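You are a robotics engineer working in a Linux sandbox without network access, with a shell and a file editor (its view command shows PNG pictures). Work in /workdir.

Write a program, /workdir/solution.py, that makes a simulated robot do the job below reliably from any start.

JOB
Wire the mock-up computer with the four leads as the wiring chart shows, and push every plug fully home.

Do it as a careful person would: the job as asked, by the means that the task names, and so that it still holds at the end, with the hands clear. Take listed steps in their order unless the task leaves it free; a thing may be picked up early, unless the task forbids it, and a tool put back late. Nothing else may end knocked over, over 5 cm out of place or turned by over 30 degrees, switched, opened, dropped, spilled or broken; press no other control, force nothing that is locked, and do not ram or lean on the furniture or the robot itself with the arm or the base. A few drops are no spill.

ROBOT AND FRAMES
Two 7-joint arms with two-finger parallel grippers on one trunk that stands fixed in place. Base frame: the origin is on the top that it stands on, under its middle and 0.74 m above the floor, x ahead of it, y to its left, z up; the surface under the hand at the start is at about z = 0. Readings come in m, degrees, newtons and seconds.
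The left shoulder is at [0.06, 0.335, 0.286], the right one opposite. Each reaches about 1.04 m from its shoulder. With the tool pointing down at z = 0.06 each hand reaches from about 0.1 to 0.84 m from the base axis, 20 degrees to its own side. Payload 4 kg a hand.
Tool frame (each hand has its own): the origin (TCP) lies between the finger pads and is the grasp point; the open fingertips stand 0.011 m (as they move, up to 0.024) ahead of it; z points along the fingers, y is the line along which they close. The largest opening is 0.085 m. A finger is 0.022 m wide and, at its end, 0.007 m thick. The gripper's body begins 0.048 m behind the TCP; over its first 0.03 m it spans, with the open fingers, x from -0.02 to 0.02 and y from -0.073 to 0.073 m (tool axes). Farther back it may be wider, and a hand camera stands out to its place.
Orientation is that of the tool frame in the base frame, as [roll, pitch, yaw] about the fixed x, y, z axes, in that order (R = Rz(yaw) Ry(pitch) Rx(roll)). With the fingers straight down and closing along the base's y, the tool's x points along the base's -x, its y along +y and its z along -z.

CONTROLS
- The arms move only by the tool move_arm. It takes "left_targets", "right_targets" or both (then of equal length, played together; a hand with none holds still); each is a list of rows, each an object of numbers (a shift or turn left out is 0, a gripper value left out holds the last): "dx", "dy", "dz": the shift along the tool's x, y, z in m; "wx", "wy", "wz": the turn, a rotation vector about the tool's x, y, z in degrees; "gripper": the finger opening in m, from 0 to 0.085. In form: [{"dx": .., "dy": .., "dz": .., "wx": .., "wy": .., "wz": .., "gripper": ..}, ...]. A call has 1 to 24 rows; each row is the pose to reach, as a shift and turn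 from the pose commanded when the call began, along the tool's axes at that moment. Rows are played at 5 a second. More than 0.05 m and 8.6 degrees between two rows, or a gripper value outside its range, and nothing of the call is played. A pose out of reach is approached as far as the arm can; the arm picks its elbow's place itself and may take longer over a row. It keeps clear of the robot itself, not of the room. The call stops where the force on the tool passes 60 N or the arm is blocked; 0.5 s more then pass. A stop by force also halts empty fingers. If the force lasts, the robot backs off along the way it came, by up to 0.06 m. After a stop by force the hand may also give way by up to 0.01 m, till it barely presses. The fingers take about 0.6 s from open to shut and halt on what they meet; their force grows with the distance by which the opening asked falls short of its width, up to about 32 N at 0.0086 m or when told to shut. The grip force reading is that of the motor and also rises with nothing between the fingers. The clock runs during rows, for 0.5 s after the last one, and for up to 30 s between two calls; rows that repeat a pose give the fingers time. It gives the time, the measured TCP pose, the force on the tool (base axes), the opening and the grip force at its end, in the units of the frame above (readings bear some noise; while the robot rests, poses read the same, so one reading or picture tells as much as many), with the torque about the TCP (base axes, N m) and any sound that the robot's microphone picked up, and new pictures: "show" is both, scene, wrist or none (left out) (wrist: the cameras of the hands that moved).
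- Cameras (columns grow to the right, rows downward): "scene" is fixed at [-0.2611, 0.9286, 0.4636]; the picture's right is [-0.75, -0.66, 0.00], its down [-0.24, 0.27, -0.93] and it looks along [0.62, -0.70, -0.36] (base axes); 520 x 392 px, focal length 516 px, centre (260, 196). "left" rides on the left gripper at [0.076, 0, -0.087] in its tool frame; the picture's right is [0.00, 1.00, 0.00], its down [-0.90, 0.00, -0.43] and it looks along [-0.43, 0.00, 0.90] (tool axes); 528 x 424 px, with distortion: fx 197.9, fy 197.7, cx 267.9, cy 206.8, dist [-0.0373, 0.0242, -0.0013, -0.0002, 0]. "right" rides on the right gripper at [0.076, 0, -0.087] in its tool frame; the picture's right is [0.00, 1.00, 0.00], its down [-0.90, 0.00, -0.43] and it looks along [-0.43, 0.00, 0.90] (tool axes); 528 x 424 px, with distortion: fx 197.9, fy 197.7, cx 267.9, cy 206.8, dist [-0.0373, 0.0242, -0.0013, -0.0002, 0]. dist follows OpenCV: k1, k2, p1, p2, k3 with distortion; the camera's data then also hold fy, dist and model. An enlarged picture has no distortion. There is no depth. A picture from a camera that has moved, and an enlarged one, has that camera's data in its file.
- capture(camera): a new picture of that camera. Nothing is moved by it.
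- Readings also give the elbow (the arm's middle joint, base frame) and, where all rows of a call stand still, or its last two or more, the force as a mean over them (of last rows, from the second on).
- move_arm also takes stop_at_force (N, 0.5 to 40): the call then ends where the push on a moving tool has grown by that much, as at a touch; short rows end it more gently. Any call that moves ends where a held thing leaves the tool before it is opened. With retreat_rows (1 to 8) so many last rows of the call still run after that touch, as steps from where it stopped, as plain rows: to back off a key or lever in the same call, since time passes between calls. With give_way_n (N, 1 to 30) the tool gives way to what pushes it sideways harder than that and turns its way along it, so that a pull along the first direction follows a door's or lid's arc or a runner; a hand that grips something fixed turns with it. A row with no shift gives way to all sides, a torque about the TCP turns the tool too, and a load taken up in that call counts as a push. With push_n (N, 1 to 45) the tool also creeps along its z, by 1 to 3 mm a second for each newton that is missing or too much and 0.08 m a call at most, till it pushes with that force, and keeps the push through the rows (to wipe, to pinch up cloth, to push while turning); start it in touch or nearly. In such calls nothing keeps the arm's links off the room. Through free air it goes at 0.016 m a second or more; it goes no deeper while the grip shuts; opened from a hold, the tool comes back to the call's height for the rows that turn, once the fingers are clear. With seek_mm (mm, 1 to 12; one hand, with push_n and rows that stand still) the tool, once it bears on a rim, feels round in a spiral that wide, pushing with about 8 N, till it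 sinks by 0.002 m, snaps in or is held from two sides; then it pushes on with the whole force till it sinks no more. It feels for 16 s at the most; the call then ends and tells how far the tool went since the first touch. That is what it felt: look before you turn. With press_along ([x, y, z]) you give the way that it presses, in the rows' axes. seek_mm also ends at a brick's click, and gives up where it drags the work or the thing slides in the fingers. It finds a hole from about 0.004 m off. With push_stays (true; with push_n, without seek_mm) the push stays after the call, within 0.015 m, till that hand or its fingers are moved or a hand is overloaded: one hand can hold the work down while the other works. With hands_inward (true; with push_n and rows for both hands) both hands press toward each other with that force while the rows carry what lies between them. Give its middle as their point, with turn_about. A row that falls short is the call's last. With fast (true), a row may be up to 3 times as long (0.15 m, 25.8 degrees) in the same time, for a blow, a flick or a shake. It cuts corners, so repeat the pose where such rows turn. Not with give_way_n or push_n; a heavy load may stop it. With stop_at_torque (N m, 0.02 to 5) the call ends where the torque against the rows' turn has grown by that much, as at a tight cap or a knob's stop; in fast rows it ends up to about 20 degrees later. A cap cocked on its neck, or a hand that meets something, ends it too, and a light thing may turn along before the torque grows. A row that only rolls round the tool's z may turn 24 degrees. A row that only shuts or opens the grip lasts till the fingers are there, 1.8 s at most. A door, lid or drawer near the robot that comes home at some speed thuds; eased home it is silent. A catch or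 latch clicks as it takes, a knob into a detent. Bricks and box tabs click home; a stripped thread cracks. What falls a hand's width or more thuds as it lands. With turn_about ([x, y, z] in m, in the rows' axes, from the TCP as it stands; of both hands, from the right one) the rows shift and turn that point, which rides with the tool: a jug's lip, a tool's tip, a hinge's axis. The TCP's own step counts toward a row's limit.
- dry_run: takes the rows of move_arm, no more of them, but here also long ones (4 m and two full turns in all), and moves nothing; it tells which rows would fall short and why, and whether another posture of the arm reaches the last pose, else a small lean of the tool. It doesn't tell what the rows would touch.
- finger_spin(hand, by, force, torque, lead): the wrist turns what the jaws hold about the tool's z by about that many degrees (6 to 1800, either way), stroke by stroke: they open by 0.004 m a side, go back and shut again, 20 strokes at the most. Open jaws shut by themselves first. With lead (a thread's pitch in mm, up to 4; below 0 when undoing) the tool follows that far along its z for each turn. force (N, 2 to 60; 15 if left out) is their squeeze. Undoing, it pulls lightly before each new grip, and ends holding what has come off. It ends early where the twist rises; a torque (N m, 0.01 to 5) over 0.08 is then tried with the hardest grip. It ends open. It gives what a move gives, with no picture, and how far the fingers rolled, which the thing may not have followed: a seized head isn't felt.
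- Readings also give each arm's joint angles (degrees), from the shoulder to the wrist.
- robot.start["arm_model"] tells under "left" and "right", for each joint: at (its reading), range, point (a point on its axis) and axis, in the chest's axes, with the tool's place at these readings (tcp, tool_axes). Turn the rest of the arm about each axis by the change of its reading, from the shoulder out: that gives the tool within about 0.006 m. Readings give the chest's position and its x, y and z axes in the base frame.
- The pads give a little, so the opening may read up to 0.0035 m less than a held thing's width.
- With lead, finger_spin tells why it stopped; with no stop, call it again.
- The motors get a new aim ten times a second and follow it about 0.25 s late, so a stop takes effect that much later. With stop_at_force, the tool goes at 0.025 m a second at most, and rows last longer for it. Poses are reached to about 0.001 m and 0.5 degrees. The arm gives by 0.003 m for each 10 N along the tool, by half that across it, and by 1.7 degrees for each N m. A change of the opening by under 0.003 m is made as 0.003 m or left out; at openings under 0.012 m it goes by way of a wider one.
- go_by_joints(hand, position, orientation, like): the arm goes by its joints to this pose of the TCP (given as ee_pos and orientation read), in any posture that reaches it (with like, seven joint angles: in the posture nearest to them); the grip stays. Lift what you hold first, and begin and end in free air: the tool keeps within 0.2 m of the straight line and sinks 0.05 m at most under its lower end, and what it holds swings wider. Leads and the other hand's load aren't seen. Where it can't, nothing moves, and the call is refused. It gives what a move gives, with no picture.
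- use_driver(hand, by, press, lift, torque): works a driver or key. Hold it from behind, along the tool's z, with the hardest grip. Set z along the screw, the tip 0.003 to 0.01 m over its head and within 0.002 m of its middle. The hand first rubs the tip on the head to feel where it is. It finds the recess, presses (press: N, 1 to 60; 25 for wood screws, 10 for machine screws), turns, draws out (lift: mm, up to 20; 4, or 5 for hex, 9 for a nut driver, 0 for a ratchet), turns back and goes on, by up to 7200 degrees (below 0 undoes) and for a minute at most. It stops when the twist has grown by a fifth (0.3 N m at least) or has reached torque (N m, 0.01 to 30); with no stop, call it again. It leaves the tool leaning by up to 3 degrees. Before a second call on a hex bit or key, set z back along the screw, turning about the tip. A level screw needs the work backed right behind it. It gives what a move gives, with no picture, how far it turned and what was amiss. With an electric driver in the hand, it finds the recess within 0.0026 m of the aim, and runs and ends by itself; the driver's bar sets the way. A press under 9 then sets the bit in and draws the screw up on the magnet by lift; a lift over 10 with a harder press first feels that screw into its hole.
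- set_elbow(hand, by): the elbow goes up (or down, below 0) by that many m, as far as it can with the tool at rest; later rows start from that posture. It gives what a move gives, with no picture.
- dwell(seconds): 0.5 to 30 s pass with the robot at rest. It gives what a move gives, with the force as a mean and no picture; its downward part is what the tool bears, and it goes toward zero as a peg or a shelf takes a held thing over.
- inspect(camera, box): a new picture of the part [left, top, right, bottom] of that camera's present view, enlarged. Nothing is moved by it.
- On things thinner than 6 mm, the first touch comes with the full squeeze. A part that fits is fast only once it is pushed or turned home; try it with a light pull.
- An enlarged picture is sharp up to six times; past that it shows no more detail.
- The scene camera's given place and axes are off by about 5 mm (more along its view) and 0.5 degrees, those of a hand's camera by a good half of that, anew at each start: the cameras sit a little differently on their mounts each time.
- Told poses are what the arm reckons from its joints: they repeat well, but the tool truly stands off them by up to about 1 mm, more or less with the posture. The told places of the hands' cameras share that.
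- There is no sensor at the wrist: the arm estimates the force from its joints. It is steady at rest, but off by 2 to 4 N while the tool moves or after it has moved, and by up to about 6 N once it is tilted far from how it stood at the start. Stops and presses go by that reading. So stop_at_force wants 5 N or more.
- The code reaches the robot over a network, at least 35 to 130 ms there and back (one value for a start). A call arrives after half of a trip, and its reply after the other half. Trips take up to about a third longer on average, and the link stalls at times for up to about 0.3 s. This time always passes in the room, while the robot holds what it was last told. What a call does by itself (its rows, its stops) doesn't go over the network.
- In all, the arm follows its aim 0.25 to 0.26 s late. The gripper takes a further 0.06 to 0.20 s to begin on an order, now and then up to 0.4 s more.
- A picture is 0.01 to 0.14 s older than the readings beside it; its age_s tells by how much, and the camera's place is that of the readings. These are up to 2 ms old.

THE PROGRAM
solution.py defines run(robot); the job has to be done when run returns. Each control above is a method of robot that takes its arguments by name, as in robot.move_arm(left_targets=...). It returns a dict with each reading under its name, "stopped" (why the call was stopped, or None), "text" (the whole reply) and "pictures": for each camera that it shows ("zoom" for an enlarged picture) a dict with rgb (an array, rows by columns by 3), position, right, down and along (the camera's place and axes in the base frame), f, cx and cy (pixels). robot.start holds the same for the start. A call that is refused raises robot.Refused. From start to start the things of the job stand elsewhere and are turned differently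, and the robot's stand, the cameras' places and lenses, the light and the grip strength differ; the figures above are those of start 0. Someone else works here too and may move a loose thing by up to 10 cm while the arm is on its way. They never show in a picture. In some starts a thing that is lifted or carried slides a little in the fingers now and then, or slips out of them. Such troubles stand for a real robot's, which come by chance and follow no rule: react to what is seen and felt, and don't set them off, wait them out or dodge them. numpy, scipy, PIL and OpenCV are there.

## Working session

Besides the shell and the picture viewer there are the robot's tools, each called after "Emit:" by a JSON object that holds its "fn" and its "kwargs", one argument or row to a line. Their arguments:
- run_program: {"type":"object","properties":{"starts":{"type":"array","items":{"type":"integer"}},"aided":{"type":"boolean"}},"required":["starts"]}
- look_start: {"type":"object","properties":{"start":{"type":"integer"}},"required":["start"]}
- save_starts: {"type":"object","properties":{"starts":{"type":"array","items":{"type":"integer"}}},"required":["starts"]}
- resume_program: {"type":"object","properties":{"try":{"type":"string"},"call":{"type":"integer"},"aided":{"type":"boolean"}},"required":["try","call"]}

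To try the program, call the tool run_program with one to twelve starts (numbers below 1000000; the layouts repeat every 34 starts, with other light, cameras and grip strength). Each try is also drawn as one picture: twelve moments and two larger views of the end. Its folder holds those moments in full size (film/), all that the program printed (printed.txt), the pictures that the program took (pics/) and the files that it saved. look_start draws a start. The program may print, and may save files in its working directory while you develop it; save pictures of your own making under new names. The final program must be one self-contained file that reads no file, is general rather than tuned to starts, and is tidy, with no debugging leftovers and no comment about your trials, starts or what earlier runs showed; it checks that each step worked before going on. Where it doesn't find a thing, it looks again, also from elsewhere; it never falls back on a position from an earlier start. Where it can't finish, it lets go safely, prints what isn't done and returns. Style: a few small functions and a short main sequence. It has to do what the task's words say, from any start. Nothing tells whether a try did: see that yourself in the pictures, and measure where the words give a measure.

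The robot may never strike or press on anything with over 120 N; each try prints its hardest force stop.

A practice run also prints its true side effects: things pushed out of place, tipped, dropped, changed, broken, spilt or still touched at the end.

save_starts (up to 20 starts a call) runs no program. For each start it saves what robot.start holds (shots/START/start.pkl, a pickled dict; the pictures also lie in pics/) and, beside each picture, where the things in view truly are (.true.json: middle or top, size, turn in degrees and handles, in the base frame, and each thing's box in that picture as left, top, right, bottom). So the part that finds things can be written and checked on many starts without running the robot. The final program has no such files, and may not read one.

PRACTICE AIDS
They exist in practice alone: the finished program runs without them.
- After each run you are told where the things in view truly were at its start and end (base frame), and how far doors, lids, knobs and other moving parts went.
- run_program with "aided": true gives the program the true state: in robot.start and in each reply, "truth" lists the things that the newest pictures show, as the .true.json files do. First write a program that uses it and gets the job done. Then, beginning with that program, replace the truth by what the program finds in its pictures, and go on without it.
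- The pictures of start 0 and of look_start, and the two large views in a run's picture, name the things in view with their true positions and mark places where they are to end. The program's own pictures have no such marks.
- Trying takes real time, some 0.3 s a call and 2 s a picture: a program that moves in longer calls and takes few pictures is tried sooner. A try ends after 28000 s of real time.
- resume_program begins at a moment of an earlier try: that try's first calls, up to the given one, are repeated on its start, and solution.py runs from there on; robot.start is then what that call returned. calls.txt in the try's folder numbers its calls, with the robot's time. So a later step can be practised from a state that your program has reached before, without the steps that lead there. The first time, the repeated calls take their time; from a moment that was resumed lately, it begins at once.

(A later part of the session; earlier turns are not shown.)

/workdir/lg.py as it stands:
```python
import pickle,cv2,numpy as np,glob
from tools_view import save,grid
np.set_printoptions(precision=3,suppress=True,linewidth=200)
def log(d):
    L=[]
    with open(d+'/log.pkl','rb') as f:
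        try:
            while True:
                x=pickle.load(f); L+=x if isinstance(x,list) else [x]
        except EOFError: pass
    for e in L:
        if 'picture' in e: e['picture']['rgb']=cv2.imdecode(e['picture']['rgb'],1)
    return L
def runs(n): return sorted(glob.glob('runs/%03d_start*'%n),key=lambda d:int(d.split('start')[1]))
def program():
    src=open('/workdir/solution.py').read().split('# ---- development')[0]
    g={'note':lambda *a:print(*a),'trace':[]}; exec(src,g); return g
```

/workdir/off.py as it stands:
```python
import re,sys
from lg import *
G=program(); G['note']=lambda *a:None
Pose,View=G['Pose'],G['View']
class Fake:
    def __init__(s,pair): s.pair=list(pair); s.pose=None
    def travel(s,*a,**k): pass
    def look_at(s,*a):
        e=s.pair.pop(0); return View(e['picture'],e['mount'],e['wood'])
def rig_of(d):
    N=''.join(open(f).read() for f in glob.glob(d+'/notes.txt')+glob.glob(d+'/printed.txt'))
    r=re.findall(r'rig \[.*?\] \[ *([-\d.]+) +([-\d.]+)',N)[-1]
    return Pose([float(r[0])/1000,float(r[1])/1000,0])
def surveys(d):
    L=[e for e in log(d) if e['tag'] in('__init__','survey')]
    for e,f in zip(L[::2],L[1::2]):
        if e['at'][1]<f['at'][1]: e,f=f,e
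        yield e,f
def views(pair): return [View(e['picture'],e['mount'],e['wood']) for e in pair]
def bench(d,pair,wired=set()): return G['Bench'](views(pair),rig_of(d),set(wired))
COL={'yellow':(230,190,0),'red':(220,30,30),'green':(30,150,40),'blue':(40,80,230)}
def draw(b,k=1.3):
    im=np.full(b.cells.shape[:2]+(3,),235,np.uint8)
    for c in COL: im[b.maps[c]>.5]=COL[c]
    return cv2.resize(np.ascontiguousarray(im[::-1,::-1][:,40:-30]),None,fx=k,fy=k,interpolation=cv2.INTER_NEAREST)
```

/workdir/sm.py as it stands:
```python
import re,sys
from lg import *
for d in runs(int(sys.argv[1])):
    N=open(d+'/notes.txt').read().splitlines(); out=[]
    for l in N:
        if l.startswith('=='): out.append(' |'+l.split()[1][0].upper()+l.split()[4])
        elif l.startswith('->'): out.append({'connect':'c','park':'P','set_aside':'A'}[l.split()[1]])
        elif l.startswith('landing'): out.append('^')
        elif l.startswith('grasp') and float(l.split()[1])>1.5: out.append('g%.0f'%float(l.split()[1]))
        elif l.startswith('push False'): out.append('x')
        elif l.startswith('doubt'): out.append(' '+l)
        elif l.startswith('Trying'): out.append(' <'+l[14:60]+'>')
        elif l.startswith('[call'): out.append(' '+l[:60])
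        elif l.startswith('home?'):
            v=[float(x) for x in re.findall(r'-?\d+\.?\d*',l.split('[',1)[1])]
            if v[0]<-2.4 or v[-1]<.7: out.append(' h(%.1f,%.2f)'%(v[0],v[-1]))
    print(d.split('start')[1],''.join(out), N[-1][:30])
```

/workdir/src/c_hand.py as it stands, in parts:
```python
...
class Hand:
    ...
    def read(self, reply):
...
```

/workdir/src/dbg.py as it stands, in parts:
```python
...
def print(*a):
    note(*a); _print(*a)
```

Emit:
{"fn": "run_program", "kwargs": {
  "starts": [35,65,37,24,51,25,58,59],
  "aided": true
}}

```text
start 35: the program ran to its end; ended at 675 s after 409 calls; force stops 0; side effects: none; picture: runs/025_start35/film.png
truly, at the start (base frame, m): yellow video lead middle [0.21, 0.575, 0.004]; yellow video plug middle [0.322, 0.556, 0.006], turned -116.0 degrees; yellow video plug middle [0.264, 0.48, 0.006], turned -131.0 degrees; red power lead middle [0.264, 0.496, 0.003]; red power plug middle [0.368, 0.506, 0.006], turned -107.0 degrees; red power plug middle [0.359, 0.441, 0.006], turned -102.0 degrees; green audio lead middle [0.194, 0.257, 0.003]; green audio plug middle [0.282, 0.321, 0.006], turned -71.0 degrees; green audio plug middle [0.303, 0.26, 0.006], turned -71.0 degrees; blue usb lead middle [0.215, 0.14, 0.003]; blue usb plug middle [0.317, 0.17, 0.005], turned -91.0 degrees; blue usb plug middle [0.316, 0.106, 0.005], turned -91.0 degrees; wiring chart middle [0.598, 0.335, 0.255], turned -90.0 degrees; yellow keycap middle [0.36, -0.04, 0.016], turned -90.0 degrees; red keycap middle [0.31, -0.04, 0.016], turned -90.0 degrees; green key switch middle [0.255, -0.018, 0.019], turned -90.0 degrees
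truly, at the end (base frame, m): yellow video lead middle [0.316, 0.274, 0.016]; yellow video plug middle [0.405, 0.367, 0.034], turned -90.0 degrees; yellow video plug middle [0.405, 0.179, 0.033], turned -90.0 degrees; red power lead middle [0.309, 0.513, 0.016]; red power plug middle [0.405, 0.58, 0.034], turned -90.0 degrees; red power plug middle [0.405, 0.443, 0.034], turned -90.0 degrees; green audio lead middle [0.326, 0.175, 0.017]; green audio plug middle [0.407, 0.291, 0.034], turned -90.0 degrees; green audio plug middle [0.407, 0.059, 0.034], turned -91.0 degrees; blue usb lead middle [0.318, 0.455, 0.019]; blue usb plug middle [0.405, 0.405, 0.034], turned -90.0 degrees; blue usb plug middle [0.405, 0.513, 0.034], turned -90.0 degrees; wiring chart middle [0.598, 0.335, 0.255], turned -90.0 degrees; card cage middle [0.29, -0.67, 0.058], turned -90.0 degrees; blue kit board middle [0.305, -0.67, 0.012], turned -90.0 degrees
Trying again: injected drop.
Trying again: injected drop.
All eight plugs are home.

start 65: the program ran to its end; ended at 742 s after 462 calls; force stops 0; side effects: none; picture: runs/025_start65/film.png
truly, at the start (base frame, m): yellow video lead middle [0.207, 0.214, 0.003]; yellow video plug middle [0.305, 0.255, 0.006], turned -85.0 degrees; yellow video plug middle [0.311, 0.192, 0.006], turned -85.0 degrees; red power lead middle [0.245, 0.091, 0.003]; red power plug middle [0.336, 0.147, 0.006], turned -76.0 degrees; red power plug middle [0.352, 0.085, 0.006], turned -76.0 degrees; green audio lead middle [0.2, -0.034, 0.003]; green audio plug middle [0.296, 0.013, 0.006], turned -79.0 degrees; green audio plug middle [0.309, -0.044, 0.006], turned -81.0 degrees; blue usb lead middle [0.265, -0.145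, 0.003]; blue usb plug middle [0.371, -0.156, 0.005], turned -112.0 degrees; blue usb plug middle [0.347, -0.215, 0.005], turned -113.0 degrees; wiring chart middle [0.598, 0.035, 0.255], turned -90.0 degrees; green key switch middle [0.255, -0.318, 0.019], turned -90.0 degrees; yellow keycap middle [0.36, -0.34, 0.016], turned -90.0 degrees; red keycap middle [0.31, -0.34, 0.016], turned -90.0 degrees
truly, at the end (base frame, m): yellow video lead middle [0.316, -0.028, 0.017]; yellow video plug middle [0.405, 0.067, 0.034], turned -90.0 degrees; yellow video plug middle [0.405, -0.121, 0.034], turned -90.0 degrees; red power lead middle [0.323, 0.208, 0.018]; red power plug middle [0.405, 0.28, 0.034], turned 90.0 degrees; red power plug middle [0.405, 0.143, 0.034], turned 90.0 degrees; green audio lead middle [0.326, -0.125, 0.017]; green audio plug middle [0.407, -0.009, 0.034], turned -90.0 degrees; green audio plug middle [0.407, -0.241, 0.034], turned -90.0 degrees; blue usb lead middle [0.307, 0.161, 0.017]; blue usb plug middle [0.405, 0.213, 0.035], turned -90.0 degrees; blue usb plug middle [0.405, 0.105, 0.034], turned -90.0 degrees; wiring chart middle [0.598, 0.035, 0.255], turned -90.0 degrees; keypad case middle [0.305, -0.52, 0.027], turned -90.0 degrees; yellow key switch middle [0.255, -0.399, 0.019], turned -90.0 degrees; teal kit board middle [0.305, -0.52, 0.008], turned -90.0 degrees
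Trying again: injected drop.
Trying again: the red plug has slid in the fingers.
Trying again: injected drop.
All eight plugs are home.

start 37: the program ran to its end; ended at 751 s after 465 calls; force stops 0; side effects: none; picture: runs/025_start37/film.png
truly, at the start (base frame, m): yellow video lead middle [0.183, 0.153, 0.004]; yellow video plug middle [0.245, 0.239, 0.006], turned -52.0 degrees; yellow video plug middle [0.281, 0.195, 0.006], turned -52.0 degrees; red power lead middle [0.223, 0.108, 0.004]; red power plug middle [0.331, 0.131, 0.006], turned -92.0 degrees; red power plug middle [0.318, 0.067, 0.006], turned -93.0 degrees; green audio lead middle [0.248, -0.025, 0.004]; green audio plug middle [0.355, 0.003, 0.006], turned -92.0 degrees; green audio plug middle [0.35, -0.06, 0.006], turned -94.0 degrees; blue usb lead middle [0.184, -0.078, 0.005]; blue usb plug middle [0.284, -0.104, 0.005], turned -121.0 degrees; blue usb plug middle [0.257, -0.158, 0.005], turned -121.0 degrees; wiring chart middle [0.598, 0.035, 0.255], turned -90.0 degrees; yellow keycap middle [0.36, -0.34, 0.016], turned -90.0 degrees
truly, at the end (base frame, m): yellow video lead middle [0.316, -0.026, 0.017]; yellow video plug middle [0.405, 0.067, 0.034], turned -90.0 degrees; yellow video plug middle [0.405, -0.121, 0.034], turned -90.0 degrees; red power lead middle [0.309, 0.212, 0.018]; red power plug middle [0.405, 0.28, 0.034], turned -90.0 degrees; red power plug middle [0.405, 0.143, 0.034], turned -90.0 degrees; green audio lead middle [0.326, -0.125, 0.016]; green audio plug middle [0.407, -0.009, 0.034], turned -90.0 degrees; green audio plug middle [0.407, -0.241, 0.034], turned -90.0 degrees; blue usb lead middle [0.308, 0.161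, 0.016]; blue usb plug middle [0.405, 0.213, 0.034], turned -90.0 degrees; blue usb plug middle [0.405, 0.105, 0.034], turned -90.0 degrees; wiring chart middle [0.598, 0.035, 0.255], turned -90.0 degrees; keypad case middle [0.305, -0.52, 0.027], turned -90.0 degrees; yellow key switch middle [0.255, -0.399, 0.019], turned -90.0 degrees; teal kit board middle [0.305, -0.52, 0.008], turned -90.0 degrees
Trying again: injected drop.
Trying again: injected drop.
All eight plugs are home.

start 24: the program ran to its end; ended at 723 s after 463 calls; force stops 0; side effects: none; picture: runs/025_start24/film.png
truly, at the start (base frame, m): yellow video lead middle [0.193, 0.147, 0.003]; yellow video plug middle [0.254, 0.234, 0.006], turned -53.0 degrees; yellow video plug middle [0.293, 0.183, 0.006], turned -53.0 degrees; red power lead middle [0.268, 0.132, 0.004]; red power plug middle [0.362, 0.192, 0.006], turned -88.0 degrees; red power plug middle [0.365, 0.129, 0.006], turned -88.0 degrees; green audio lead middle [0.226, 0.008, 0.003]; green audio plug middle [0.331, 0.039, 0.006], turned -91.0 degrees; green audio plug middle [0.33, -0.025, 0.006], turned -91.0 degrees; blue usb lead middle [0.2, -0.155, 0.003]; blue usb plug middle [0.286, -0.091, 0.005], turned -71.0 degrees; blue usb plug middle [0.307, -0.152, 0.005], turned -71.0 degrees; wiring chart middle [0.598, 0.035, 0.255], turned -90.0 degrees; green key switch middle [0.255, -0.318, 0.019], turned -90.0 degrees; yellow keycap middle [0.36, -0.34, 0.016], turned -90.0 degrees; red keycap middle [0.31, -0.34, 0.016], turned -90.0 degrees
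truly, at the end (base frame, m): yellow video lead middle [0.314, -0.028, 0.029]; yellow video plug middle [0.405, 0.067, 0.034], turned -90.0 degrees; yellow video plug middle [0.405, -0.121, 0.034], turned -90.0 degrees; red power lead middle [0.312, 0.197, 0.019]; red power plug middle [0.405, 0.28, 0.034], turned -90.0 degrees; red power plug middle [0.405, 0.143, 0.034], turned -90.0 degrees; green audio lead middle [0.328, -0.121, 0.024]; green audio plug middle [0.407, -0.009, 0.034], turned 12.0 degrees; green audio plug middle [0.407, -0.241, 0.034], turned -56.0 degrees; blue usb lead middle [0.307, 0.161, 0.018]; blue usb plug middle [0.405, 0.213, 0.034], turned -90.0 degrees; blue usb plug middle [0.405, 0.105, 0.034], turned -90.0 degrees; wiring chart middle [0.598, 0.035, 0.255], turned -90.0 degrees; keypad case middle [0.305, -0.52, 0.027], turned -90.0 degrees; yellow key switch middle [0.255, -0.399, 0.019], turned -90.0 degrees; teal kit board middle [0.305, -0.52, 0.008], turned -90.0 degrees
Trying again: injected drop.
Trying again: injected drop.
Trying again: the lead did not come free.
All eight plugs are home.

start 51: the program ran to its end; ended at 674 s after 432 calls; force stops 0; side effects: none; picture: runs/025_start51/film.png
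truly, at the start (base frame, m): yellow video lead middle [0.167, 0.182, 0.003]; yellow video plug middle [0.261, 0.233, 0.006], turned -79.0 degrees; yellow video plug middle [0.273, 0.17, 0.006], turned -79.0 degrees; red power lead middle [0.261, 0.064, 0.003]; red power plug middle [0.347, 0.101, 0.006], turned -69.0 degrees; red power plug middle [0.37, 0.042, 0.006], turned -69.0 degrees; green audio lead middle [0.185, 0.016, 0.003]; green audio plug middle [0.294, 0.016, 0.006], turned -107.0 degrees; green audio plug middle [0.275, -0.045, 0.006], turned -107.0 degrees; blue usb lead middle [0.252, -0.231, 0.003]; blue usb plug middle [0.328, -0.157, 0.005], turned -63.0 degrees; blue usb plug middle [0.357, -0.214, 0.005], turned -63.0 degrees; wiring chart middle [0.598, 0.035, 0.255], turned -90.0 degrees; yellow keycap middle [0.36, -0.34, 0.016], turned -90.0 degrees; red keycap middle [0.31, -0.34, 0.016], turned -90.0 degrees; green key switch middle [0.255, -0.318, 0.019], turned -90.0 degrees
truly, at the end (base frame, m): yellow video lead middle [0.315, -0.027, 0.018]; yellow video plug middle [0.404, 0.067, 0.034], turned -89.0 degrees; yellow video plug middle [0.405, -0.121, 0.034], turned -90.0 degrees; red power lead middle [0.312, 0.227, 0.018]; red power plug middle [0.405, 0.28, 0.034], turned -90.0 degrees; red power plug middle [0.405, 0.143, 0.034], turned -90.0 degrees; green audio lead middle [0.325, -0.125, 0.017]; green audio plug middle [0.407, -0.009, 0.034], turned -90.0 degrees; green audio plug middle [0.407, -0.241, 0.034], turned -90.0 degrees; blue usb lead middle [0.306, 0.159, 0.018]; blue usb plug middle [0.404, 0.213, 0.034], turned -90.0 degrees; blue usb plug middle [0.405, 0.105, 0.034], turned -90.0 degrees; wiring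 chart middle [0.598, 0.035, 0.255], turned -90.0 degrees; keypad case middle [0.305, -0.52, 0.027], turned -90.0 degrees; yellow key switch middle [0.255, -0.399, 0.019], turned -90.0 degrees; teal kit board middle [0.305, -0.52, 0.008], turned -90.0 degrees
Trying again: injected drop.
Trying again: the blue plug has slid in the fingers.
All eight plugs are home.

start 25: the program ran to its end; ended at 930 s after 586 calls; force stops 0; side effects: none; picture: runs/025_start25/film.png
truly, at the start (base frame, m): yellow video lead middle [0.192, 0.348, 0.003]; yellow video plug middle [0.278, 0.411, 0.006], turned -71.0 degrees; yellow video plug middle [0.299, 0.351, 0.006], turned -71.0 degrees; red power lead middle [0.188, 0.244, 0.004]; red power plug middle [0.28, 0.3, 0.006], turned -77.0 degrees; red power plug middle [0.295, 0.237, 0.006], turned -77.0 degrees; green audio lead middle [0.119, 0.216, 0.003]; green audio plug middle [0.223, 0.249, 0.006], turned -90.0 degrees; green audio plug middle [0.223, 0.185, 0.006], turned -90.0 degrees; blue usb lead middle [0.195, -0.006, 0.003]; blue usb plug middle [0.28, 0.059, 0.005], turned -70.0 degrees; blue usb plug middle [0.302, -0.001, 0.005], turned -70.0 degrees; wiring chart middle [0.548, 0.185, 0.255], turned -90.0 degrees; yellow keycap middle [0.31, -0.19, 0.016], turned -90.0 degrees; red keycap middle [0.26, -0.19, 0.016], turned -90.0 degrees; green key switch middle [0.205, -0.168, 0.019], turned -90.0 degrees
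truly, at the end (base frame, m): yellow video lead middle [0.266, 0.124, 0.016]; yellow video plug middle [0.355, 0.217, 0.034], turned -90.0 degrees; yellow video plug middle [0.355, 0.029, 0.034], turned -90.0 degrees; red power lead middle [0.259, 0.362, 0.019]; red power plug middle [0.355, 0.293, 0.034], turned 90.0 degrees; red power plug middle [0.355, 0.43, 0.034], turned -82.0 degrees; green audio lead middle [0.296, 0.012, 0.017]; green audio plug middle [0.357, 0.141, 0.034], turned -19.0 degrees; green audio plug middle [0.357, -0.091, 0.034], turned 90.0 degrees; blue usb lead middle [0.256, 0.31, 0.02]; blue usb plug middle [0.355, 0.363, 0.034], turned -90.0 degrees; blue usb plug middle [0.355, 0.255, 0.034], turned -90.0 degrees; wiring chart middle [0.548, 0.185, 0.255], turned -90.0 degrees; keypad case middle [0.255, -0.37, 0.027], turned -90.0 degrees; teal kit board middle [0.255, -0.37, 0.008], turned -90.0 degrees; keypad leaflet middle [0.504, -0.37, 0.133], turned -90.0 degrees
Trying again: injected drop.
Trying again: injected drop.
Trying again: the fingers did not close on the plug.
Trying again: something is in the way of the fingers.
Trying again: the blue plug has slid in the fingers.
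All eight plugs are home.

start 58: the program ran to its end; ended at 694 s after 436 calls; force stops 0; side effects: none; picture: runs/025_start58/film.png
truly, at the start (base frame, m): yellow video lead middle [0.193, 0.147, 0.003]; yellow video plug middle [0.254, 0.234, 0.006], turned -53.0 degrees; yellow video plug middle [0.293, 0.183, 0.006], turned -53.0 degrees; red power lead middle [0.268, 0.132, 0.004]; red power plug middle [0.362, 0.192, 0.006], turned -88.0 degrees; red power plug middle [0.365, 0.129, 0.006], turned -88.0 degrees; green audio lead middle [0.226, 0.008, 0.003]; green audio plug middle [0.331, 0.039, 0.006], turned -91.0 degrees; green audio plug middle [0.33, -0.025, 0.006], turned -91.0 degrees; blue usb lead middle [0.2, -0.155, 0.003]; blue usb plug middle [0.286, -0.091, 0.005], turned -71.0 degrees; blue usb plug middle [0.307, -0.152, 0.005], turned -71.0 degrees; wiring chart middle [0.598, 0.035, 0.255], turned -90.0 degrees; yellow keycap middle [0.36, -0.34, 0.016], turned -90.0 degrees; red keycap middle [0.31, -0.34, 0.016], turned -90.0 degrees; green key switch middle [0.255, -0.318, 0.019], turned -90.0 degrees
truly, at the end (base frame, m): yellow video lead middle [0.314, -0.027, 0.026]; yellow video plug middle [0.405, 0.067, 0.034], turned -90.0 degrees; yellow video plug middle [0.405, -0.121, 0.034], turned -90.0 degrees; red power lead middle [0.311, 0.197, 0.018]; red power plug middle [0.405, 0.28, 0.034], turned -90.0 degrees; red power plug middle [0.405, 0.143, 0.034], turned -90.0 degrees; green audio lead middle [0.338, -0.125, 0.022]; green audio plug middle [0.407, -0.241, 0.034], turned -91.0 degrees; green audio plug middle [0.407, -0.009, 0.034], turned -90.0 degrees; blue usb lead middle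 [0.307, 0.161, 0.016]; blue usb plug middle [0.405, 0.213, 0.034], turned -90.0 degrees; blue usb plug middle [0.405, 0.105, 0.034], turned -90.0 degrees; wiring chart middle [0.598, 0.035, 0.255], turned -90.0 degrees; keypad case middle [0.305, -0.52, 0.027], turned -90.0 degrees; yellow key switch middle [0.255, -0.399, 0.019], turned -90.0 degrees; teal kit board middle [0.305, -0.52, 0.008], turned -90.0 degrees
Trying again: injected drop.
Trying again: injected drop.
All eight plugs are home.

start 59: the program ran to its end; ended at 930 s after 555 calls; force stops 0; side effects: none; picture: runs/025_start59/film.png
truly, at the start (base frame, m): yellow video lead middle [0.192, 0.348, 0.003]; yellow video plug middle [0.278, 0.411, 0.006], turned -71.0 degrees; yellow video plug middle [0.299, 0.351, 0.006], turned -71.0 degrees; red power lead middle [0.188, 0.244, 0.004]; red power plug middle [0.28, 0.3, 0.006], turned -77.0 degrees; red power plug middle [0.295, 0.237, 0.006], turned -77.0 degrees; green audio lead middle [0.119, 0.216, 0.003]; green audio plug middle [0.223, 0.249, 0.006], turned -90.0 degrees; green audio plug middle [0.223, 0.185, 0.006], turned -90.0 degrees; blue usb lead middle [0.195, -0.006, 0.003]; blue usb plug middle [0.28, 0.059, 0.005], turned -70.0 degrees; blue usb plug middle [0.302, -0.001, 0.005], turned -70.0 degrees; wiring chart middle [0.548, 0.185, 0.255], turned -90.0 degrees; yellow keycap middle [0.31, -0.19, 0.016], turned -90.0 degrees; red keycap middle [0.26, -0.19, 0.016], turned -90.0 degrees; green key switch middle [0.205, -0.168, 0.019], turned -90.0 degrees
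truly, at the end (base frame, m): yellow video lead middle [0.267, 0.124, 0.023]; yellow video plug middle [0.355, 0.029, 0.034], turned 90.0 degrees; yellow video plug middle [0.355, 0.217, 0.034], turned 90.0 degrees; red power lead middle [0.259, 0.361, 0.017]; red power plug middle [0.355, 0.43, 0.033], turned -90.0 degrees; red power plug middle [0.355, 0.293, 0.035], turned -90.0 degrees; green audio lead middle [0.276, 0.025, 0.017]; green audio plug middle [0.357, 0.141, 0.034], turned -90.0 degrees; green audio plug middle [0.357, -0.091, 0.034], turned -90.0 degrees; blue usb lead middle [0.257, 0.309, 0.018]; blue usb plug middle [0.355, 0.363, 0.035], turned -89.0 degrees; blue usb plug middle [0.355, 0.255, 0.034], turned -90.0 degrees; wiring chart middle [0.548, 0.185, 0.255], turned -90.0 degrees; keypad case middle [0.255, -0.37, 0.027], turned -90.0 degrees; teal kit board middle [0.255, -0.37, 0.008], turned -90.0 degrees; keypad leaflet middle [0.504, -0.37, 0.133], turned -90.0 degrees
Trying again: injected drop.
Trying again: the fingers did not close on the plug.
Trying again: the yellow plug is not where it was seen.
Trying again: injected drop.
All eight plugs are home.
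```

```bash
cd /workdir; python sm.py 25 | sed 's/\[call [^]]*\]\]//g; s/\[call [0-9]* stopped[^[<|]*//g' | cut -c1-330; python - <<'EOF'
from off import *
for d in runs(25):
    L=[e for e in log(d) if e['tag']=='check_hold']
    N=[l.strip() for l in open(d+'/notes.txt').read().splitlines()]
    I=[i for i,l in enumerate(N) if l.startswith('pivot')]
    for i,e in zip(I,L):
        f=[float(x) for x in re.findall(r'-?\d+\.?\d*',N[i])]
        T=[t for t in e['truth'] if 'plug' in t['name'] and np.linalg.norm(np.array(t['centre'])-e['at']+[0,0,.021])<.018]
        if not T: continue
        t=T[0]; tp=90-t.get('tilt',90)
        if abs(tp)>4 or abs(f[4])>4 or f[6]<.8 or not N[i+2].startswith('push True'): print(d[5:],t['name'],tp,t['centre'][2],f[4],f[6],N[i+1][:40],'|',N[i+2][:10])
EOF
```

```text
24  |B27P |G52c^  <injected drop.> |G74c^  <injected drop.> |G95g6g6P |G126c |G166c |Y205g4c^ <the lead did not come free.> |Y229c^ doubt COMPUTER VIDEO True |Y270c |R306c |R341c |B376c^ |B415c All eight plugs are home.
25  |B27P |G52c^  <injected drop.> |G73c^ |R113g3g4P  <injected drop.> |G143c <the fingers did not close on the plug.> |G160g6A <something is in the way of the fingers.> |G178g6A |G199c |Y237P |R263c |R299c |Y334c^ |Y373c |B408c^ <the blue plug has slid in the fingers.> |B438cxxx |B520c h(-2.5,0.94) All eight plugs are home.
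35  |B27P  <injected drop.> |B48P  <injected drop.> |B69g6g6P |G100c^ |G141c |Y177c^ |Y217c |R252c |R287c |B322c^ |B361c All eight plugs are home.
37  |B27P  <injected drop.> |B48g10P  <injected drop.> |G76g6g6P |G107c |G145c |Y181P |R206c |R240c |Y275c |Y311c |B346g3 [call 355 row 4 (row 4: the arm would meet the other arm; sh [call 357 row 1 (row 1: the arm would meet the other arm; shg3P |B378c^ |B417c All eight plugs are home.
51  |B27P |G52c^  <injected drop.> |G73g2c |G117c |Y154P |R179c |R214c |Y249c |Y284c |B320c^ <the blue plug has slid in the fingers.> |B350c |B385c All eight plugs are home.
58  |B27P |G52c^  <injected drop.> |G74g3c |G118g3A |G140c |Y177g3c^  <injected drop.> |Y204c^ |Y243c |R279c |R314c |B349c^ |B388c All eight plugs are home.
59  |B27P |G52c^ |G94c |Y130P  <injected drop.> |R152c^ |R191c |Y226g8g6P <the fingers did not close on the plug.> |Y249g3 <the yellow plug is not where it was seen.> |Y267g9g9P  |Y298c^  <injected drop.> |Y320c^ |Y362cx doubt COMPUTER VIDEO True |B418c^ doubt COMPUTER VIDEO True |B459g6A  doubt COMPUTER VIDEO True |B505c All ei
65  |B27P |G52c^ |G94c |Y131P |R156c  <injected drop.> |R177c  <injected drop.> |R230c^ |R269c |Y304c |Y340c |B375c^ |B414c All eight plugs are home.
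025_start24 blue usb plug -4 0.034 -5.6 0.93 aim (0, 0) [-0. 0.3 -0.1] 0.92 | push True 
025_start25 blue usb plug -16 0.031 -18.7 0.84 [call 432 stopped: stopped in row 4 (lef | Trying aga
025_start25 blue usb plug -2 0.032 -1.7 0.87 aim (0, 0) [0. 0. 0.2] 0.89 | push False
025_start25 blue usb plug -3 0.033 -3.3 0.84 aim (0, 0) [-0. 0.2 0.3] 0.9 | push False
025_start25 blue usb plug -2 0.033 -3.0 0.89 aim (0, 1.8) [0. 0. 0.4] 0.89 | push False
025_start25 blue usb plug -3 0.034 -4.1 0.9 aim (0, -1.8) [ 0. -0.1 0.5] 0.88 | push True 
025_start35 green audio plug -5 0.034 -6.0 0.94 aim (0, 0) [-0. 0.7 0. ] 0.97 | push True 
025_start51 yellow video plug -6 0.034 -7.3 0.96 aim (0, 0) [ 0. 0.2 -0.5] 0.94 | push True 
025_start51 blue usb plug -31 0.024 -37.4 0.95 [call 344 stopped: stopped in row 5 (lef | Trying aga
025_start59 green audio plug -4 0.035 -5.0 0.94 aim (0, 0) [-0. -0.2 -0.4] 0.87 | push True 
025_start59 red power plug -8 0.033 -9.9 0.92 aim (0, 0) [-0. -0.2 -0.4] 0.92 | push True 
025_start59 yellow video plug 0 0.035 2.5 0.62 aim (0, 0) [ 0. 0.1 -0.3] 0.88 | push False
025_start59 blue usb plug -3 0.034 -5.2 0.92 aim (0, 0) [-0. -0.4 -0.4] 0.85 | push True 
025_start65 red power plug -28 0.028 -33.5 0.87 [call 197 stopped: stopped in row 3 (lef | Trying aga
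025_start65 blue usb plug -5 0.032 -7.3 0.91 aim (0, 0) [-0. 0.3 0.3] 0.91 | push True 
```

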